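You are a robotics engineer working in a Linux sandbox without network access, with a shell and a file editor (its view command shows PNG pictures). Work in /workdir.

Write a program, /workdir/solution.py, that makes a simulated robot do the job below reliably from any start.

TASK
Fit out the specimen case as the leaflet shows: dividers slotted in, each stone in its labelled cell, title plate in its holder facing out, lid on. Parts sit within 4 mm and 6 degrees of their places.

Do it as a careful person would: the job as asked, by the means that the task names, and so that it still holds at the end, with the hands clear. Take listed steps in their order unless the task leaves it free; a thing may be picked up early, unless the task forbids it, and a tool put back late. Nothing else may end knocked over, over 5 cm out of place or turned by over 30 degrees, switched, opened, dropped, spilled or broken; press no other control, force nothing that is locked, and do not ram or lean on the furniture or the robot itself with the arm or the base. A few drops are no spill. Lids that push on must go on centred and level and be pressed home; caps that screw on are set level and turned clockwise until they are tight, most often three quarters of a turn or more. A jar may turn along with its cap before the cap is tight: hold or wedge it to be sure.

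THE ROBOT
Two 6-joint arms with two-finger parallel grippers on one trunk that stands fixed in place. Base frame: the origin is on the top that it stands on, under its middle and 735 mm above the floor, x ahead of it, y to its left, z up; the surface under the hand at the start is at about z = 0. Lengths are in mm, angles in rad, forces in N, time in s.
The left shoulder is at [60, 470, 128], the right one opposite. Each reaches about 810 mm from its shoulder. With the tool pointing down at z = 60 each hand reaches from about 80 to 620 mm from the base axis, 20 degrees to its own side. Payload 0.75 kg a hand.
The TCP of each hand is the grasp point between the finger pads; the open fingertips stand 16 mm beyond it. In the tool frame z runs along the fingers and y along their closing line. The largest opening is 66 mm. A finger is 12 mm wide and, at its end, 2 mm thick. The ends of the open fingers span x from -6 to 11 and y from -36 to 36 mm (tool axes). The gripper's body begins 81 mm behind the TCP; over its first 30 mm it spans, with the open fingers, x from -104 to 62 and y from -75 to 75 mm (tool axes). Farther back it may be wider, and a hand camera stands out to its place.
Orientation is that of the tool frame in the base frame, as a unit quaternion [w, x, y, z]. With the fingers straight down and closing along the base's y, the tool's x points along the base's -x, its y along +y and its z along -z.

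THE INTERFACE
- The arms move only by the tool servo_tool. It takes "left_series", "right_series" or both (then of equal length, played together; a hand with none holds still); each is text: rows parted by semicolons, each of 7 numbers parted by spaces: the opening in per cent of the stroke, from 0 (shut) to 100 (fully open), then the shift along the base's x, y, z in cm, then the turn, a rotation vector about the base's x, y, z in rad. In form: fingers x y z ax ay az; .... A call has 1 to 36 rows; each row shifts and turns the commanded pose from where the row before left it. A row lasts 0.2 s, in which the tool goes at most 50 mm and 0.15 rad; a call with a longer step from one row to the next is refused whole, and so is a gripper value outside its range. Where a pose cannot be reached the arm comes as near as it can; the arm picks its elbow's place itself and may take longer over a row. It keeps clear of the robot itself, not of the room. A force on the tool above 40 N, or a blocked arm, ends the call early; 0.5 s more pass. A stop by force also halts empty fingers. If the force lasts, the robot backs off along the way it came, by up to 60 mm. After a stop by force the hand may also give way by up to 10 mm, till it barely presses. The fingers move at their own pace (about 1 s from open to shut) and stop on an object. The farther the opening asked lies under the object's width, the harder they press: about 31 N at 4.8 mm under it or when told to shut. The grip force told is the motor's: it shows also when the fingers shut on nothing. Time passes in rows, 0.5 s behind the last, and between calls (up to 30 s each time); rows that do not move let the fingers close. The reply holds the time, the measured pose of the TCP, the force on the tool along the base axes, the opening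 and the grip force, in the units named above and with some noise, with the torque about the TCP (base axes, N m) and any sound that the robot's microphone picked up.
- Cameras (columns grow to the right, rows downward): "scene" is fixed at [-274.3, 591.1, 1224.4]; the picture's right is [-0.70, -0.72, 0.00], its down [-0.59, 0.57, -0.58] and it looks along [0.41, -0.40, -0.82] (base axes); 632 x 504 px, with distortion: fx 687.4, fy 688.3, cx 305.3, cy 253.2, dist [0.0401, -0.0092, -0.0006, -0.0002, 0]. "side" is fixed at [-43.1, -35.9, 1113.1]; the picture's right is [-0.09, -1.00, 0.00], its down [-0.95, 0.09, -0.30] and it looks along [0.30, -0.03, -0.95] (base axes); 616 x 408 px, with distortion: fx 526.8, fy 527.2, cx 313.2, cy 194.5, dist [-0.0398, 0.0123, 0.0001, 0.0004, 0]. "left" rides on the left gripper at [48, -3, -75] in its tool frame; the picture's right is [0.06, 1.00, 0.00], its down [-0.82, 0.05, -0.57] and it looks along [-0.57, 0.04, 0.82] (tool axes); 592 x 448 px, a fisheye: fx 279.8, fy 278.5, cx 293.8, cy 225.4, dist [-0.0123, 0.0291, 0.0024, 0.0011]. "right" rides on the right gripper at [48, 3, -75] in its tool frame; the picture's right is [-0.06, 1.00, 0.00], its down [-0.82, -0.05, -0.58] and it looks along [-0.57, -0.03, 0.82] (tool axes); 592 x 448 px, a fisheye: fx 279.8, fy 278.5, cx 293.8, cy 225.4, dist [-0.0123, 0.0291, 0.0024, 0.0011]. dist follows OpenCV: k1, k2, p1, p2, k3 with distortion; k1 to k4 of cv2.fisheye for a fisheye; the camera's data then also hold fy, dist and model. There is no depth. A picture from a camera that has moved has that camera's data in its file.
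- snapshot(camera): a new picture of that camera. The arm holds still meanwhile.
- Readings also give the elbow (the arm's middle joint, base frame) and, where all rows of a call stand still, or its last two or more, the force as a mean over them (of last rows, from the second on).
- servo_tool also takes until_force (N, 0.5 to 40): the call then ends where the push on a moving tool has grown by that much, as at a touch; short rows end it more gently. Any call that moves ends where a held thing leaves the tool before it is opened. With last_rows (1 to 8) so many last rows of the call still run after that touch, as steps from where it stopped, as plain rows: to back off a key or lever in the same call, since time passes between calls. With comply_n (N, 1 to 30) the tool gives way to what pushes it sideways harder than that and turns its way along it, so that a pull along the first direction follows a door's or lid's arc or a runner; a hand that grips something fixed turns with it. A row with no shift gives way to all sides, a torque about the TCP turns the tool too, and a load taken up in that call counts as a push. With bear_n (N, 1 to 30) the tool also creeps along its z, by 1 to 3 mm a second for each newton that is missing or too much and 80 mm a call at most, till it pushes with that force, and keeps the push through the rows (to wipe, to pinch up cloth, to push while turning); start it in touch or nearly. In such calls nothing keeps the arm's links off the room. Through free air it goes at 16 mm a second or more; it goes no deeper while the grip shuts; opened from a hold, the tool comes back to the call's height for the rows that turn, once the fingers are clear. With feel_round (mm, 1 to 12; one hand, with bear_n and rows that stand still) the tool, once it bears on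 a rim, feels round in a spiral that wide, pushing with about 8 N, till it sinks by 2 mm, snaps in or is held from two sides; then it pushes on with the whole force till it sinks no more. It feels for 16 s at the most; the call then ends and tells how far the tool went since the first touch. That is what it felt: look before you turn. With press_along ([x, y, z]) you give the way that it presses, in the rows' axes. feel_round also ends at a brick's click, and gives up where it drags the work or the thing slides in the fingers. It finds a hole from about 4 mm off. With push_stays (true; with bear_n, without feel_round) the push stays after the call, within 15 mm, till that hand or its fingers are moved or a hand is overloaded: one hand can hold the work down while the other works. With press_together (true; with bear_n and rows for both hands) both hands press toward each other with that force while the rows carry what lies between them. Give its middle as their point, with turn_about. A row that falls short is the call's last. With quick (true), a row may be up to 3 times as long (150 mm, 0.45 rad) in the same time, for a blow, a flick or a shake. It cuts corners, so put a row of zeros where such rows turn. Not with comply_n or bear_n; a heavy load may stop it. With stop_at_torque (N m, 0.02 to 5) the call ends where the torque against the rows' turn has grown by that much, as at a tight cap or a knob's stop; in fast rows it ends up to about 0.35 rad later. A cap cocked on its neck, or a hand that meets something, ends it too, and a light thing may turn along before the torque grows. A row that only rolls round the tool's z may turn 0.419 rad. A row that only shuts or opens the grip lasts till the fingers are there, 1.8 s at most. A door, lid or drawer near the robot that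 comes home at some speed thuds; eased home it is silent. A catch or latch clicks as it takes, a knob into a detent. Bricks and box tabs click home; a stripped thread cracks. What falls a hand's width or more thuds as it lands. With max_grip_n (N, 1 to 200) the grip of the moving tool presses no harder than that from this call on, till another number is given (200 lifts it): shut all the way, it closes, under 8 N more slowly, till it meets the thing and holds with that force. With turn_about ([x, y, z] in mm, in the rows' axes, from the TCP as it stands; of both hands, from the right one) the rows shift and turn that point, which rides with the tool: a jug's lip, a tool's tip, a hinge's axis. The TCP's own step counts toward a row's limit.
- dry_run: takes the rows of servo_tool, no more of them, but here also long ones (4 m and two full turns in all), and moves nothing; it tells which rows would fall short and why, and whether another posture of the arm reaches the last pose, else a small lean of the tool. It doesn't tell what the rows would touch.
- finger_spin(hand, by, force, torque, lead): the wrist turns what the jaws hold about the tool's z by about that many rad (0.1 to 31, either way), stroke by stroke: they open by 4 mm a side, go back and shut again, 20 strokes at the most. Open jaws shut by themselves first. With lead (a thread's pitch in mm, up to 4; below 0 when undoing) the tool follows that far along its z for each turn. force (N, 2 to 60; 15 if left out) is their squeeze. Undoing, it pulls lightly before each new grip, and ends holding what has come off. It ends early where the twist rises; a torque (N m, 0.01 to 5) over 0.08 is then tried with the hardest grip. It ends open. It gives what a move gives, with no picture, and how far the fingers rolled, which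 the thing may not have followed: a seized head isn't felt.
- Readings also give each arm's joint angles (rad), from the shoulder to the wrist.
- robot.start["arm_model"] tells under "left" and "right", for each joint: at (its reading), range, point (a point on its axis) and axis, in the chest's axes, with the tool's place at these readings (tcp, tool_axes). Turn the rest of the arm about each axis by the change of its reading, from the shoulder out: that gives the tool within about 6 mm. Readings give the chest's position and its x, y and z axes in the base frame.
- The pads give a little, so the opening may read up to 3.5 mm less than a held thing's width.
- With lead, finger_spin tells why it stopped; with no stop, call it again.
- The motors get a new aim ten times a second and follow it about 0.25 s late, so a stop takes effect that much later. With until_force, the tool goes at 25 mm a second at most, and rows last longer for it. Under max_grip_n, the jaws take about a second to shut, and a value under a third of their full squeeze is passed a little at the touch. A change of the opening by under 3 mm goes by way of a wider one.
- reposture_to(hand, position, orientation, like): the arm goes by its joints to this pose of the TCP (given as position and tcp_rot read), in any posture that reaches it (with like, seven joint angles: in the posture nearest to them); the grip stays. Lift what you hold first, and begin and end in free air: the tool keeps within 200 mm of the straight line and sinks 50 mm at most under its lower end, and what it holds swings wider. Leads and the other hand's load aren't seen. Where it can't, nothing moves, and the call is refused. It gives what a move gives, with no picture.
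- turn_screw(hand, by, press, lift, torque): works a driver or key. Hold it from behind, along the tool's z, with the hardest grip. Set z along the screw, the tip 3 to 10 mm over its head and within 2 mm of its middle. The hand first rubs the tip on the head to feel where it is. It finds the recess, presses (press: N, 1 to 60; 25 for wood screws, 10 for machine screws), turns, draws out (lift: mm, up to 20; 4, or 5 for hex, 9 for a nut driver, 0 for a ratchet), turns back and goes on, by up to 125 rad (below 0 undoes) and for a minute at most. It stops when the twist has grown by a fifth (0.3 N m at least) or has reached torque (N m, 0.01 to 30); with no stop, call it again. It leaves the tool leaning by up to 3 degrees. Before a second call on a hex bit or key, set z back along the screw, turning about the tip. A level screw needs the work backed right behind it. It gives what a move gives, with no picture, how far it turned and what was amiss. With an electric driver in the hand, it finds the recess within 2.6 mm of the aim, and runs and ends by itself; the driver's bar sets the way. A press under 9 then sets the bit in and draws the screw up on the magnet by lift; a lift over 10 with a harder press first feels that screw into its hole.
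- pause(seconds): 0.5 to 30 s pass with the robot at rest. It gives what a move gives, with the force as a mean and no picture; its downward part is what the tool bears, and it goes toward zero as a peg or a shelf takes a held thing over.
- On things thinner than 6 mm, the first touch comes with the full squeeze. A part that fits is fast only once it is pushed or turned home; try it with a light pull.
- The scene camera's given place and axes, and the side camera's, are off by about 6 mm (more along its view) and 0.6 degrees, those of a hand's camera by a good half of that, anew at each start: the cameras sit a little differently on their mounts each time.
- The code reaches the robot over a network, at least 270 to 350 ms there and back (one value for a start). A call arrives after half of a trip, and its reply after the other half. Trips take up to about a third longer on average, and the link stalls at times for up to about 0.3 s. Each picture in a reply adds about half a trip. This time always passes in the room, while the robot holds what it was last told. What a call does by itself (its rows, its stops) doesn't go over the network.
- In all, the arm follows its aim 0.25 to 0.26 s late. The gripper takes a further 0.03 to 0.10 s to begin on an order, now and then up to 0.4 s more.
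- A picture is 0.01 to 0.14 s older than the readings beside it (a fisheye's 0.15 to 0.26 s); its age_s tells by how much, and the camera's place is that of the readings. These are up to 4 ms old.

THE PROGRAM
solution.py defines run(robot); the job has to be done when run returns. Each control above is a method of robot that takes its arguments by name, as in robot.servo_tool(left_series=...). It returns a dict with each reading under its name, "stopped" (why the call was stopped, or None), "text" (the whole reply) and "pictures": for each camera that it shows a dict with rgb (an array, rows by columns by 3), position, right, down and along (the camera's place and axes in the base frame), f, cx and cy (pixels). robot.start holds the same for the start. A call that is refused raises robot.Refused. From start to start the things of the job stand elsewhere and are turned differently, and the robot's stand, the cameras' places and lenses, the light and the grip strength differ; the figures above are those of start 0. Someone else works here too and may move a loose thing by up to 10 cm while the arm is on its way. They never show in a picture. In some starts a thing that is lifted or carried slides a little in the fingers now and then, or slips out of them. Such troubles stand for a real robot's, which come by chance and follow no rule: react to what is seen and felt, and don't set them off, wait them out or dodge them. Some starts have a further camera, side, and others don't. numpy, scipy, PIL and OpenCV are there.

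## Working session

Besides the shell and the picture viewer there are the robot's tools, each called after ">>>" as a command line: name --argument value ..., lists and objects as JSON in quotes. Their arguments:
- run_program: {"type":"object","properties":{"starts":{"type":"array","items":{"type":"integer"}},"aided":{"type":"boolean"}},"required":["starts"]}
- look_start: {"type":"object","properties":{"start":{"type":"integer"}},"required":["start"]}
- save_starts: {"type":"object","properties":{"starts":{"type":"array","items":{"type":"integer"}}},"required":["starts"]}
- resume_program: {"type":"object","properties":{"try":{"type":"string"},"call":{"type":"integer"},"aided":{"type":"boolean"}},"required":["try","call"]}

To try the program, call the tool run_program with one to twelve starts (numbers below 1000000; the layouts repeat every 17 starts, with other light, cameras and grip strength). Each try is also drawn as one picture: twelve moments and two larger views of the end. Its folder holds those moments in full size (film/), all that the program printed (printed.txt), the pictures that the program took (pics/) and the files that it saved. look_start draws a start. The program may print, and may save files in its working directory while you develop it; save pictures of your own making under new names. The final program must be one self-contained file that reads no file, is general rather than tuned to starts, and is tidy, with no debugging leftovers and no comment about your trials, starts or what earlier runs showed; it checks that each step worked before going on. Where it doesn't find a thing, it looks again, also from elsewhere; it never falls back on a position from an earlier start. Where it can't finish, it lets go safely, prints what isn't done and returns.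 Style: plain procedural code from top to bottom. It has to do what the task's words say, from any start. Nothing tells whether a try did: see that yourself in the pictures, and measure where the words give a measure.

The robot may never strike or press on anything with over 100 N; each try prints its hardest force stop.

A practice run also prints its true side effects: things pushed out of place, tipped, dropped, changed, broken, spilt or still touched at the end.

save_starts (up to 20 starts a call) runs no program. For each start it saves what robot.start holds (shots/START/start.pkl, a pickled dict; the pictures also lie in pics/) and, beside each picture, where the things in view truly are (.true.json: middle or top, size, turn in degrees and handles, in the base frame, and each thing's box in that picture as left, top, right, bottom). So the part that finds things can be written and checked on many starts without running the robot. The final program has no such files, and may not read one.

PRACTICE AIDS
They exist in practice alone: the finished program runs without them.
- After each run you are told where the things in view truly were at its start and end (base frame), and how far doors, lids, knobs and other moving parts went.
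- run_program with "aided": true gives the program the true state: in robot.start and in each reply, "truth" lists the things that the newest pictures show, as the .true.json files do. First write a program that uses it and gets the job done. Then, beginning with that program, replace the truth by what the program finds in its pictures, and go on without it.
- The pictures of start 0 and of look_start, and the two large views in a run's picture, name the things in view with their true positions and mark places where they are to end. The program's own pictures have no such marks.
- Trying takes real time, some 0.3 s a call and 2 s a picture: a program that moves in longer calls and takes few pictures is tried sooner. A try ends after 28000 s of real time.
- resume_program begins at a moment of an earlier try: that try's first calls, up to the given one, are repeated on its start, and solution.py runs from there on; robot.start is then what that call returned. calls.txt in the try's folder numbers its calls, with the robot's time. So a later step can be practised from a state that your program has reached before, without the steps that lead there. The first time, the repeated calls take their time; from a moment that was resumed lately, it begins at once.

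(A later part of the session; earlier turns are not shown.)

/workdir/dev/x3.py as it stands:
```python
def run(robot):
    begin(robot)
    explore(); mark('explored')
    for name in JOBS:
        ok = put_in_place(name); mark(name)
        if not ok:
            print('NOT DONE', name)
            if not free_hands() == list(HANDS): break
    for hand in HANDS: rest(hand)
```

```bash
cd /workdir && wc -l parts/*.py dev/x3.py dev/devlog.py solution.py
```

```text
    74 parts/10_geometry.py
   190 parts/20_arms.py
   165 parts/30_room.py
   141 parts/40_pictures.py
    93 parts/45_shapes.py
   110 parts/50_fit.py
   168 parts/60_calibrate.py
    95 parts/70_search.py
   186 parts/75_stones.py
   115 parts/80_locate.py
   166 parts/85_plan.py
   302 parts/90_steps.py
    16 parts/95_run.py
     9 dev/x3.py
    38 dev/devlog.py
  1870 solution.py
  3738 total
```

```bash
cd /workdir && cat parts/10_geometry.py parts/20_arms.py parts/30_room.py parts/40_pictures.py parts/45_shapes.py
```

```text
import contextlib
import itertools

import cv2
import numpy as np
from scipy.optimize import least_squares, linear_sum_assignment
from scipy.spatial.transform import Rotation

cv2.setNumThreads(1)


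class Trouble(Exception):
    """A step did not work out."""


# --------------------------------------------------------------------------
# Poses: 4x4 matrices in mm, single or stacked
# --------------------------------------------------------------------------

def shift(x=0.0, y=0.0, z=0.0):
    pose = np.eye(4)
    pose[:3, 3] = x, y, z
    return pose


def turn(axis, angle):
    angle = np.asarray(angle, float)
    pose = np.tile(np.eye(4), angle.shape + (1, 1))
    i, j = {'x': (1, 2), 'y': (2, 0), 'z': (0, 1)}[axis]
    pose[..., i, i] = pose[..., j, j] = np.cos(angle)
    pose[..., j, i] = np.sin(angle)
    pose[..., i, j] = -np.sin(angle)
    return pose


def to_pose(vector):
    """The pose of a position followed by a rotation vector."""
    pose = shift(*vector[:3])
    pose[:3, :3] = cv2.Rodrigues(np.array(vector[3:], float))[0]
    return pose


def gap(start, end):
    """The shift and the turn, along the base axes, that lead from one pose to another."""
    rotation = Rotation.from_matrix(end[:3, :3] @ start[:3, :3].T)
    return np.r_[end[:3, 3] - start[:3, 3], rotation.as_rotvec()]


def inverse(pose):
    return np.linalg.inv(pose)


def apply(pose, points):
    return np.asarray(points) @ pose[:3, :3].T + pose[:3, 3]


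def length(vectors):
    return np.linalg.norm(vectors, axis=-1)


def heading(pose):
    return np.arctan2(pose[1, 0], pose[0, 0])


def box(x, y, z):
    """Middle and half size of the box with these three ranges."""
    low, high = np.sort([x, y, z], axis=1).T
    return np.r_[(low + high) / 2, (high - low) / 2]


def grid(*axes):
    return np.array(list(itertools.product(*axes)), float)


# --------------------------------------------------------------------------
# The arms
# --------------------------------------------------------------------------

HANDS = ('left', 'right')
OTHER = {'left': 'right', 'right': 'left'}
SIDE = {'left': 1, 'right': -1}
SHOULDER = {hand: shift(60, 470 * SIDE[hand], 128) for hand in HANDS}
UPPER_ARM, UPPER_LEAN = np.hypot(60, 300), np.arctan2(60, 300)
FOREARM, WRIST_TO_TCP, FULL_OPENING = 300.0, 199.7, 66.0
JOINT_LOW = np.array([-2.9, -1.6, 0.48, -1.9, 0.35, -2.92])
JOINT_HIGH = np.array([2.9, 1.15, 2.9, 1.9, 2.08, 2.92])
POINTING_DOWN = np.diag([-1.0, 1, -1, 1])
CAMERA_MOUNT = {'left': to_pose([48, -3, -74.8, -0.4905, -0.4614, 1.4593]),
                'right': to_pose([48, 3, -74.0, -0.4694, -0.4977, 1.5742])}
# Usual size of an arm's errors: six joint zeros, its stand, its camera's mount.
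ERROR_SIZE = np.repeat([0.02, 0.05, 3, 0.005, 4, 0.005], 3)

arms = {}       # for each hand: joints, opening, errors, held thing
things = {}     # for each thing that has been found: pose, shape
doubted = set()  # the things that are no longer where they were seen
session = {}    # the robot


def free_hands():
    return [hand for hand in HANDS if not arms[hand]['held']]


def nearest_hand(point):
    return min(free_hands(), key=lambda hand: length(SHOULDER[hand][:3, 3] - point))


def links(hand, joints):
    """Poses of the elbow and of the TCP for these joint angles."""
    q = np.moveaxis(np.asarray(joints), -1, 0)
    elbow = (SHOULDER[hand] @ turn('z', q[0]) @ turn('y', q[1]) @ shift(60, 0, 300)
             @ turn('y', q[2] - np.pi / 2))
    tool = (elbow @ shift(FOREARM) @ turn('x', q[3]) @ turn('y', q[4]) @ turn('x', q[5])
            @ turn('y', np.pi / 2) @ shift(z=WRIST_TO_TCP))
    return elbow, tool


def solve_joints(hand, tool):
    """Joint angles for a pose of the TCP; the arm is stretched out where it is too far."""
    wrist = tool[..., :3, 3] - tool[..., :3, 2] * WRIST_TO_TCP - SHOULDER[hand][:3, 3]
    x, y, z = np.moveaxis(wrist, -1, 0)
    cosine = (length(wrist) ** 2 - UPPER_ARM ** 2 - FOREARM ** 2) / (2 * UPPER_ARM * FOREARM)
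    bend = np.arccos(np.clip(cosine, -1, 1))
    swing = np.arctan2(y, x)
    lean = (np.arctan2(np.hypot(x, y), z) - UPPER_LEAN
            - np.arctan2(FOREARM * np.sin(bend), UPPER_ARM + FOREARM * np.cos(bend)))
    elbow = bend + UPPER_LEAN
    rest = turn('y', np.pi / 2 - lean - elbow) @ turn('z', -swing) @ tool @ turn('y', -np.pi / 2)
    return np.stack([swing, lean, elbow, np.arctan2(rest[..., 1, 0], -rest[..., 2, 0]),
                     np.arccos(np.clip(rest[..., 0, 0], -1, 1)),
                     np.arctan2(rest[..., 0, 1], rest[..., 0, 2])], axis=-1)


def tool_pose(hand, joints=None, errors=None):
    """Where the TCP truly is when the joints read like this (as now, if not given)."""
    joints = arms[hand]['joints'] if joints is None else joints
    errors = arms[hand]['errors'] if errors is None else errors
    return to_pose(errors[6:12]) @ links(hand, joints + errors[:6])[1]


def joints_for(hand, tool):
    """The joint readings at which the TCP truly has this pose."""
    errors = arms[hand]['errors']
    return solve_joints(hand, inverse(to_pose(errors[6:12])) @ tool) - errors[:6]


def joint_margin(joints):
    return np.minimum(joints - JOINT_LOW, JOINT_HIGH - joints).min(axis=-1)


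def motor_aim(hand, joints, push):
    """The pose to command so that the soft joints come to these angles.

    Each joint sags under the arm's weight and trails by its friction; push (-1 to 1)
    is the share of that friction which the motor is to take up, and which way.
    """
    elbow, tool = links(hand, joints + np.r_[np.zeros((1, 6)), np.eye(6) * 1e-4])
    energy = (0.52 * elbow[:, 2, 3] + 0.6 * (elbow @ [150, 0, 0, 1])[:, 2]
              + 0.9 * (tool @ [-15, 0, -105, 1])[:, 2])
    torque = (energy[0] - energy[1:]) * 98.1
    sag = torque * [0, 2.85, 2.4, 12, 12, 0]
    friction = np.array([4.8, 3.5 + 1.15 * abs(torque[1]), 8, 2.6, 1.5, 5.8])
    return links(hand, joints + (friction * push - sag) / 1000)[1]


def take_readings(reply):
    for hand in HANDS:
        w, x, y, z = reply[hand + '_tcp_rot']
        tool = to_pose(np.r_[reply[hand + '_position'],
                             Rotation.from_quat([x, y, z, w]).as_rotvec()])
        arms[hand].update(joints=solve_joints(hand, tool), width=reply[hand + '_gripper_width'])
        if arms[hand]['held']:
            things[arms[hand]['held']]['pose'] = tool_pose(hand) @ arms[hand]['in_hand']


def check_grips():
    """Notice a thing that has slipped out: the fingers have then closed further."""
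    for arm in arms.values():
        if arm['held'] and arm['width'] < 0.4 * arm['grip']:
            name, arm['held'] = arm['held'], None
            doubted.add(name)
            raise Trouble(f'the {name} has slipped out of the fingers')


def servo(hand, steps, **options):
    """Send rows of shifts and turns (mm, rad). Tells why the arm was stopped, if it was."""
    percent = np.clip(100 * arms[hand]['opening'] / FULL_OPENING, 0, 100)
    rows = []
    for step in steps:
        parts = 1 + int(max(length(step[:3]) / 49, length(step[3:]) / 0.148))
        values = percent, *step[:3] / 10 / parts, *step[3:] / parts
        rows += [' '.join(f'{value:.5f}' for value in values)] * parts
    for first in range(0, len(rows), 36):
        series = {hand + '_series': '; '.join(rows[first:first + 36])}
        reply = session['robot'].servo_tool(**series, **options)
        take_readings(reply)
        if reply['stopped'] or len(steps) > 4:
            arms[hand]['aimed'] = arms[hand]['joints']
        check_grips()
        if reply['stopped']:
            return reply['stopped']
    return None


def follow(hand, path, boost=1.0, **options):
    """Run through a list of joint angles, one a row, and ease off the motors at its end."""
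    arm = arms[hand]
    aims = [motor_aim(hand, arm['aimed'], 0)]
    for before, joints in zip([arm['joints'], *path], path):
        aims.append(motor_aim(hand, joints, boost * np.clip((joints - before) / 0.002, -1, 1)))
    aims += [aims[-1], aims[-1], motor_aim(hand, path[-1], 0)]
    stopped = servo(hand, [gap(a, b) for a, b in zip(aims, aims[1:])], **options)
    # A small miss is partly chance, so only half of it is put down to the aim.
    miss = gap(tool_pose(hand), tool_pose(hand, path[-1]))
    by_chance = not stopped and length(miss[:3]) < 3.5
    arm['aimed'] = (arm['joints'] + path[-1]) / 2 if by_chance else arm['joints']
    return stopped


def paced(hand, path, step):
    """Rows along a dense path of joint angles, with a gentle start and end."""
    tools = links(hand, path)[1]
    strides = np.maximum(length(np.diff(tools[:, :3, 3], axis=0)) / step,
                         length(np.diff(tools[:, :3, :3], axis=0).reshape(-1, 9)) / 0.16)
    covered = np.r_[0, np.cumsum(strides + 1e-9)]
    speeds = np.minimum(1, 0.45 * np.arange(1, np.ceil(covered[-1] / 2) + 2))
    marks = np.cumsum(np.r_[speeds, speeds[::-1]])
    marks *= covered[-1] / marks[-1]
    return np.stack([np.interp(marks, covered, angles) for angles in path.T], axis=1)


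def straight_path(hand, start, end):
    way = gap(start, end)
    tools = []
    for share in np.linspace(0, 1, 3 + int(length(way[:3]) / 8 + length(way[3:]) / 0.05)):
        tools.append(to_pose(way * share) @ shift(*-start[:3, 3]) @ start)
        tools[-1][:3, 3] += start[:3, 3]
    return joints_for(hand, np.array(tools))


def slide(hand, goal, step=20, **options):
    """Move the TCP in a straight line. Tells why the arm was stopped, if it was."""
    path = straight_path(hand, tool_pose(hand), goal)
    if joint_margin(path).min() < -0.1:
        raise Trouble(f'the {hand} arm cannot reach that far')
    return follow(hand, paced(hand, path, step), **options)


def settle(hand, goal, within=0.7, lever=60):
    """Correct what the joints' friction has left, until the TCP is that near its goal."""
    for _ in range(3):
        miss = gap(tool_pose(hand), goal)
        if max(length(miss[:3]), length(miss[3:]) * lever) < within:
            return
        if length(miss[:3]) > 8 or length(miss[3:]) > 0.05:
            slide(hand, goal)
        else:
            follow(hand, [joints_for(hand, goal)], boost=0.7)


def set_opening(hand, opening):
    arms[hand]['opening'] = min(opening, FULL_OPENING)
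    servo(hand, np.zeros((4, 6)))


# --------------------------------------------------------------------------
# Keeping clear of things
# --------------------------------------------------------------------------

MAT_TOP = 9.0
LOOSE_TOP, HOVER = 50.0, 74.0    # no way leads lower than the one; hands wait at the other
BODY_BALLS = np.array(
    [(0, y, -104, 30) for y in (-50, 0, 50)] + [(50, 0, -88, 18), (0, 0, -150, 46)]
    + [(x, y, -120, 34) for x in (-35, -75) for y in (-20, 20)] + [(0, 0, -205, 58)], float)
FIXTURES = np.array([box((-56, 56), (-56, 56), (0, 70)), box((-30, 30), (-30, 30), (0, 1100))])
STANDS = {hand: [(68, 470 * SIDE[hand], 11, x, y, 11) for x, y in ((100, 42), (72, 72), (42, 100))]
          for hand in HANDS}


def finger_points(opening, side):
    """Corners of one finger's outline at several heights, in the tool frame."""
    return np.array([(x, side * (opening / 2 + y), 16 - up)
                     for up in (0, 6, 12, 18, 24, 30, 36, 44, 52, 61, 74)
                     for x in (-1.5 - 0.42 * up, 4, 9 + 0.2 * up if up < 60 else 31)
                     for y in (0.11 * up, 0.5 + 0.47 * up)])


def hand_balls(opening, load=None):
    """Balls (x, y, z, radius in the tool frame) that cover the hand and what it holds."""
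    points = [finger_points(opening, side) for side in (-1, 1)]
    points = np.vstack(points + ([] if load is None else [load]))
    carriages = [(0, side * (opening / 2 + 14), -68, 28) for side in (-1, 1)]
    return np.vstack([np.c_[points, np.zeros(len(points))], carriages, BODY_BALLS])


def carried_points(name, in_hand):
    """Points all over a thing's boxes, in the frame of the hand that holds it."""
    return apply(in_hand, np.vstack([
        grid(*[np.linspace(m - h, m + h, 2 + int(h / 12)) for m, h in zip(part[:3], part[3:])])
        for part in things[name]['shape']['boxes']]))


def arm_balls(hand, joints, balls):
    """Middles (pose, ball, xyz) and radii of the balls that cover an arm."""
    errors = arms[hand]['errors']
    elbow, tool = to_pose(errors[6:12]) @ np.array(links(hand, np.atleast_2d(joints) + errors[:6]))
    in_hand = balls[:, :3] @ tool[:, :3, :3].transpose(0, 2, 1) + tool[:, None, :3, 3]
    along = np.linspace(0, 1, 6)[:, None]
    joint = elbow[:, None, :3, 3]
    forearm = joint + along * FOREARM * elbow[:, None, :3, 0]
    upper = joint + 0.8 * along * (SHOULDER[hand][:3, 3] - joint)
    return np.concatenate([in_hand, forearm, upper], axis=1), np.r_[balls[:, 3], [50] * 12]


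def present_balls(hand):
    arm = arms[hand]
    load = carried_points(arm['held'], arm['in_hand']) if arm['held'] else None
    return hand_balls(max(arm['width'], arm['opening']), load)


def box_distance(points, boxes):
    outside = np.abs(points[..., None, :] - boxes[:, :3]) - boxes[:, 3:]
    return (length(np.maximum(outside, 0)) + np.minimum(outside.max(axis=-1), 0)).min(axis=-1)


def clearance(hand, joints, balls=None, ignore=(), floor=LOOSE_TOP, other_arm=True):
    """For each row of joint angles, how near the arm comes to anything (60 mm at most)."""
    middles, radii = arm_balls(hand, joints, present_balls(hand) if balls is None else balls)
    room = np.minimum(middles[..., 2] - radii - floor, 60)
    obstacles = [(np.eye(4), np.vstack([FIXTURES, STANDS[hand]]))]
    obstacles += [(thing['pose'], thing['shape']['boxes']) for name, thing in things.items()
                  if name not in (*ignore, *doubted, arms[hand]['held'])]
    for pose, boxes in obstacles:
        local = apply(inverse(pose), middles)
        low, high = (boxes[:, :3] - boxes[:, 3:]).min(0), (boxes[:, :3] + boxes[:, 3:]).max(0)
        near = np.maximum(low - local, local - high).max(axis=-1) - radii < room
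        away = box_distance(local[near], boxes) - np.broadcast_to(radii, near.shape)[near]
        room[near] = np.minimum(room[near], away)
    room = room.min(axis=1)
    return np.minimum(room, arm_gap(hand, middles, radii)) if other_arm else room


def arm_gap(hand, middles, radii):
    """For each pose, the distance of an arm's balls from the other arm as that stands now."""
    other = OTHER[hand]
    theirs, sizes = arm_balls(other, arms[other]['joints'], hand_balls(arms[other]['width']))
    return ball_distance(middles, radii, theirs[0], sizes)


def ball_distance(middles, radii, others, other_radii):
    """For each pose, the least distance of its balls from a set of other balls."""
    keep, keep_other = thinned(radii), thinned(other_radii)
    apart = length(middles[:, keep, None] - others[keep_other])
    return (apart - np.maximum(radii[keep, None], 4) - np.maximum(other_radii[keep_other], 4)
            ).min(axis=(1, 2))


def thinned(radii):
    return (radii > 0) | (np.arange(len(radii)) % 5 == 0)


def rest_joints(hand):
    return joints_for(hand, shift(260, 400 * SIDE[hand], 230) @ POINTING_DOWN)


def free_path(hand, goal):
    """A dense path of joint angles to the goal that keeps off everything known, or None."""
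    start = arms[hand]['joints']

    def raised(joints, up, least=0.0):
        tool = tool_pose(hand, joints)
        for back in np.linspace(least, 0.4, 9):
            inward = (SHOULDER[hand][:2, 3] - tool[:2, 3]) * back
            higher = joints_for(hand, shift(*inward, up) @ tool)
            if joint_margin(higher) > 0:
                return higher
        return joints

    routes = [[]]
    for via in ([], [rest_joints(hand)]):
        for up in (40, 90, 150):
            routes += [[raised(start, up), *via, raised(goal, up)], [*via, raised(goal, up)],
                       [raised(start, up), *via],
                       [raised(start, up - 30, 0.25), *via, raised(goal, up - 30, 0.25)]]
    ends = clearance(hand, [start, goal]) - 2
    for route in routes if ends[1] > 2 else ():
        corners = [start, *route, goal]
        path = np.vstack([np.linspace(a, b, 2 + int(np.abs(b - a) @ [40, 40, 30, 15, 15, 10]))
                          for a, b in zip(corners, corners[1:])])
        places = links(hand, path)[1][:, :3, 3]
        wanted = np.minimum(ends[0] + length(places - places[0]) / 5,
                            ends[1] + length(places - places[-1]) / 5)
        if (clearance(hand, path) > np.minimum(wanted, 22)).all():
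            return path
    return None


def travel(hand, goal):
    """Take the arm through free air to these joint angles; the other arm makes room."""
    other = OTHER[hand]
    path = free_path(hand, goal)
    crowded = path is None or arm_gap(hand, *arm_balls(hand, goal, present_balls(hand)))[0] < 50
    if crowded and not arms[other]['held']:
        aside = free_path(other, rest_joints(other))
        if aside is not None:
            follow(other, paced(other, aside, 40))
            path = free_path(hand, goal)
    if path is None:
        raise Trouble(f'the {hand} arm has no free way')
    if follow(hand, paced(hand, path, 30 if arms[hand]['held'] else 40)):
        raise Trouble(f'the {hand} arm was stopped on its way')


def rest(hand):
    if np.abs(arms[hand]['joints'] - rest_joints(hand)).max() > 0.1:
        travel(hand, rest_joints(hand))


def hover_pose(hand, tool):
    """The tool pose right above this one at which the hand and its load clear the case."""
    balls = present_balls(hand)
    return shift(z=max(HOVER - (apply(tool, balls[:, :3])[:, 2] - balls[:, 3]).min(), 0)) @ tool


def rise(hand):
    goal = hover_pose(hand, tool_pose(hand))
    if goal[2, 3] > tool_pose(hand)[2, 3] + 5 and slide(hand, goal, step=14):
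        raise Trouble(f'the {hand} hand was stopped on its way up')


# --------------------------------------------------------------------------
# Pictures from the hand cameras
# --------------------------------------------------------------------------

BEST_SIGHT = np.radians(12)     # from the tool's axis: the part of the picture the fingers leave free


def camera_pose(shot, errors=None):
    hand = shot['hand']
    errors = arms[hand]['errors'] if errors is None else errors
    tool = shot['correction'] @ tool_pose(hand, shot['joints'], errors)
    return tool @ to_pose(errors[12:]) @ CAMERA_MOUNT[hand]


def project(shot, points):
    """Pixels of points given in the camera's frame."""
    radius = np.hypot(points[..., 0], points[..., 1]) + 1e-9
    angle = np.minimum(np.arctan2(radius, points[..., 2]), 1.5)
    scale = angle * np.polyval(np.r_[shot['dist'][::-1], 1], angle ** 2) / radius
    return points[..., :2] * scale[..., None] * shot['focal'] + shot['centre']


def sample(image, pixels, interpolation=cv2.INTER_LINEAR):
    pixels = pixels.astype(np.float32)
    return cv2.remap(image, pixels[..., 0], pixels[..., 1], interpolation)


def photograph(hand):
    picture = session['robot'].snapshot(camera=hand)['pictures'][hand]
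    return {'hand': hand, 'joints': arms[hand]['joints'], 'rgb': np.array(picture['rgb']),
            'focal': np.array([picture['f'], picture['fy']]), 'dist': np.array(picture['dist']),
            'centre': np.array([picture['cx'], picture['cy']]), 'correction': np.eye(4),
            'arms': {name: (arm['joints'], arm['width']) for name, arm in arms.items()}}


def open_view(shot):
    """Mask of the pixels in which the robot is not in its own way."""
    if 'open' in shot:
        return shot['open']
    hand, to_camera = shot['hand'], inverse(camera_pose(shot))
    mask = np.zeros(shot['rgb'].shape[:2], np.uint8)
    cv2.circle(mask, np.int32(shot['centre']).tolist(), int(1.1 * shot['focal'][0]), 1, -1)
    cv2.rectangle(mask, (0, 0), (mask.shape[1] - 1, mask.shape[0] - 1), 0, 4)

    def cover(points, border):
        outline = cv2.convexHull(np.int32(project(shot, apply(to_camera, points))))
        cv2.fillConvexPoly(mask, outline, 0)
        cv2.polylines(mask, [outline], True, 0, border)

    for name, (joints, width) in shot['arms'].items():
        for side in (-1, 1):
            finger = apply(tool_pose(name, joints), finger_points(width, side))
            for first in range(0, len(finger) - 6, 6):
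                cover(finger[first:first + 12], 5)
            cover(apply(tool_pose(name, joints),
                        grid((-35, 30), side * (width / 2 + np.array([8, 36])), (-50, -74))), 5)
        middles, radii = arm_balls(name, joints, hand_balls(width))
        own = 12 if name == hand else len(radii)
        for middle, radius in zip(middles[0, -own:], radii[-own:]):
            if radius > 0 and apply(to_camera, middle)[2] > radius / 2:
                cover(middle + grid(*[(-0.7, 0.7)] * 3) * radius * 0.9, 1)
    shot['open'] = mask
    return mask


def plan_points(frame, size, scale):
    """Points in rows (along y) and columns (along x) that tile a rectangle round a frame."""
    x, y = np.meshgrid(*[(np.arange(round(side / scale)) + 0.5) * scale - side / 2 for side in size])
    return apply(frame, np.dstack([x, y, 0 * x]))


def plan_view(shot, frame, size, scale):
    """The picture as it falls on a rectangle in the frame's xy plane, and where it is valid."""
    columns, rows = (round(side / scale) for side in size)
    coarse = 4 if columns % 4 == rows % 4 == 0 and columns > 200 else 1
    pixels = project(shot, plan_points(inverse(camera_pose(shot)) @ frame, size, scale * coarse))
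    pixels = cv2.resize(np.float32(pixels), (columns, rows))
    valid = sample(open_view(shot), pixels, cv2.INTER_NEAREST) > 0
    return sample(shot['rgb'], pixels).astype(np.float32), valid


def behind(eye, points, boxes, shrink):
    """Which points are hidden from the eye by one of the boxes."""
    rays = (points - eye)[:, None] + 1e-9
    half = np.maximum(boxes[:, 3:] - shrink, 0.1)
    one, two = (boxes[:, :3] - half - eye) / rays, (boxes[:, :3] + half - eye) / rays
    enter, leave = np.minimum(one, two).max(axis=-1), np.maximum(one, two).min(axis=-1)
    return ((enter < leave) & (enter < 1) & (leave > 0)).any(axis=1)


def hidden(eye, points, skip=()):
    """Which points of the room a known thing hides from the eye."""
    covered = behind(eye, points, FIXTURES, 0)
    for name, thing in things.items():
        if name not in skip and name not in doubted:
            back = inverse(thing['pose'])
            covered |= behind(apply(back, eye), apply(back, points), thing['shape']['screens'], 0.3)
    return covered


def view_pose(hand, target, bearing, slant, distance):
    """The tool pose whose camera looks at the target along a bearing, slanted from the plumb."""
    sight = shift(*target) @ turn('z', bearing) @ turn('y', -np.asarray(slant))
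    return (sight @ shift(z=distance) @ turn('y', BEST_SIGHT) @ POINTING_DOWN
            @ shift(*-CAMERA_MOUNT[hand][:3, 3]))


def behind_arm(hand, eye, points):
    """Which points an arm hides from the eye."""
    middles, radii = arm_balls(hand, arms[hand]['joints'], hand_balls(arms[hand]['width']))
    rays, middles = (points - eye)[:, None], middles[0] - eye
    along = np.clip((rays * middles).sum(axis=2) / length(rays) ** 2, 0, 1)
    return (length(along[..., None] * rays - middles) < radii + 5).any(axis=1)


def look(hand, points, eye, skip=()):
    """Photograph some points from as near to the wished place as the arm can safely get."""
    points, other = np.atleast_2d(points), OTHER[hand]
    target, busy = points.mean(axis=0), bool(arms[other]['held'])
    arms[hand]['opening'] = 0 if arms[hand]['held'] else FULL_OPENING
    choices = grid(np.radians(range(0, 360, 15)), np.radians(range(-10, 70, 10)))
    tools = np.vstack([view_pose(hand, target, *choices.T, length(eye - target) * factor)
                       for factor in (1, 1.25, 1.6, 2)])
    joints = joints_for(hand, tools)
    reachable = joint_margin(joints) > 0.02
    joints, eyes = joints[reachable], (tools @ CAMERA_MOUNT[hand])[reachable, :3, 3]
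    cost = length(eyes - eye) + 8 * np.abs(joints - arms[hand]['joints']).sum(axis=1)
    views = []
    for index in np.argsort(cost):
        if len(views) < 25 and clearance(hand, joints[index], other_arm=busy)[0] > 24:
            unseen = hidden(eyes[index], points, skip) | (busy & behind_arm(other, eyes[index], points))
            views.append((cost[index] + 400 * unseen.mean(), index))
    for _, index in sorted(views)[:6]:
        if not busy and behind_arm(other, eyes[index], points).any():
            rest(other)
        if not busy or free_path(hand, joints[index]) is not None:
            travel(hand, joints[index])
            return photograph(hand)
    raise Trouble(f'the {hand} camera cannot get a view')


# --------------------------------------------------------------------------
# The shapes of the job's things
# --------------------------------------------------------------------------

def edges(*corners, closed=False, piece=12, ink=False):
    """Pieces (middle, half vector, printed or not) of the line through some corners."""
    corners = np.array(corners, float)
    pieces = []
    for start, end in zip(corners, np.roll(corners, -1, axis=0) if closed else corners[1:]):
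        count = max(1, round(length(end - start) / piece))
        pieces += [np.r_[start + (end - start) * (index + 0.5) / count,
                         (end - start) * 0.42 / count, ink] for index in range(count)]
    return np.array(pieces)


def rectangle(half_x, half_y, z, **options):
    return edges((half_x, half_y, z), (-half_x, half_y, z), (-half_x, -half_y, z),
                 (half_x, -half_y, z), closed=True, **options)


def circle(x, y, z, radius, count=14, **options):
    angles = np.arange(count) * 2 * np.pi / count
    radius /= np.cos(np.pi / count) ** 0.7
    return edges(*np.c_[x + radius * np.cos(angles), y + radius * np.sin(angles), 0 * angles + z],
                 closed=True, piece=99, **options)


def make_shape(boxes, *edge_lists, screens=None):
    boxes = np.reshape(boxes, (-1, 6))
    return {'boxes': boxes, 'screens': boxes if screens is None else np.reshape(screens, (-1, 6)),
            'edges': np.vstack([np.zeros((0, 7)), *edge_lists])}


# The outline of the open fingers as a hand's camera sees it, in the tool frame.
FINGERS = make_shape([(0, 0, -200, 1, 1, 1)], *[line for s in (-1, 1) for line in (
    edges((6.7, 33 * s, 16), (0.2, 33 * s, 16), piece=2.2),
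    edges((-1.9, 33 * s, 14), (-6.5, 33 * s, -14), piece=6),
    edges((8.9, 35 * s, 14), (13.2, 45 * s, -8), piece=5))])

# The case's frame lies on the middle of its card, x away from the plate holder.
CARD_HEIGHT, LINER_HEIGHT, RIM_HEIGHT, PITCH = 19.4, 33.6, 41.6, 62.0
CELLS = grid((PITCH, 0, -PITCH), np.array([1.5, 0.5, -0.5, -1.5]) * PITCH, [0])
RING_OFFSET, RING_RADIUS = -3.1, 18.6
# How much each cell's ring darkens the card in red, green and blue.
RING_INKS = np.array([(6, 8, 4), (3, 4, 9), (7, 4, 6), (1, 1, 1), (3, 6.5, 7), (4, 6, 7),
                      (7, 6, 3), (0, 0.5, 9), (1, 1, 1), (1, 9, 4), (1, 1, 1), (1, 5, 9)])
CASE_WALLS = [wall for s in (-1, 1) for wall in (
    box((96 * s, 102 * s), (-133, 133), (-10, RIM_HEIGHT)),
    box((-102, 102), (127 * s, 133 * s), (-10, RIM_HEIGHT)),
    box((91 * s, 96 * s), (-127, 127), (0, LINER_HEIGHT)),
    box((-96, 96), (122 * s, 127 * s), (0, LINER_HEIGHT)))]
RINGS = make_shape(CASE_WALLS, *[circle(*cell, RING_RADIUS, ink=True) for cell in CELLS])
CASE = make_shape(
    CASE_WALLS + [box((-96, 96), (-127, 127), (-10, 0)), box((-109.3, -102), (-39.5, 39.5), (-8, 17.5))],
    *[circle(*cell + (RING_OFFSET, 0, 0), RING_RADIUS, ink=True) for cell in CELLS],
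    rectangle(102, 133, RIM_HEIGHT), rectangle(91, 122, LINER_HEIGHT), rectangle(91, 122, 0, piece=24),
    rectangle(102, 133, -10, piece=24), screens=CASE_WALLS)

# The lid's frame lies on the middle of its top.
LID_BARS = [bar for s in (-1, 1) for bar in (box((83.7 * s, 95.5 * s), (-126.3, 126.3), (-8, 0)),
                                             box((-95.5, 95.5), (114.3 * s, 126.3 * s), (-8, 0)))]
KNOB = box((-7, 7), (-7, 7), (0, 21.5))
LID = make_shape([box((-95.5, 95.5), (-126.3, 126.3), (-8, 0)), KNOB],
                 rectangle(95.5, 126.3, 0), rectangle(83.7, 114.3, 0), rectangle(95.5, 126.3, -8, piece=24),
                 circle(0, 0, 21.5, 9.2, count=12), screens=LID_BARS)


def slab(half_length, half_width, half_height, notches=(), notched_edge=1):
    """A strip that stands along x round its middle, notched from its upper or lower edge."""
    x, z = half_length, half_height
    lines = [edges((end, -half_width, level), (end, half_width, level))
             for end in (-x, x) for level in (-z, z)]
    for y in (-half_width, half_width):
        outline = [(x, y, -z), (-x, y, -z), (-x, y, z)]
        for place in notches:
            outline += [(place - 2.2, y, z), (place - 2.2, y, 0), (place + 2.2, y, 0), (place + 2.2, y, z)]
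        lines.append(edges(*np.array(outline + [(x, y, z)]) * (1, 1, notched_edge), closed=True, piece=10))
    return make_shape([(0, 0, 0, x, half_width, z)], *lines)


LONG_DIVIDER = slab(126.5, 2, 13, (-PITCH, 0, PITCH))
SHORT_DIVIDER = slab(95.5, 2, 13, (-PITCH / 2, PITCH / 2), -1)
PLATE = slab(35, 1.5, 15.5)

MAT = make_shape([box((-159.5, 159.5), (-440, 440), (-MAT_TOP, 0))], rectangle(159.5, 440, 0, piece=24),
                 rectangle(151.7, 428, 0, piece=24), screens=[])
# The leaflet's frame lies on the middle of its lower edge; it leans back along x.
LEAFLET = make_shape(
    [box((0.46 * z, 190), (-213, 213), (z, z + 20)) for z in range(0, 280, 20)],
    edges((129, 210.7, 276), (0, 210.7, 1), (0, -210.7, 1), (129, -210.7, 276), piece=16),
    screens=[box((0.47 * z + 24, 150), (-205, 205), (z, z + 40)) for z in range(0, 240, 40)])
```

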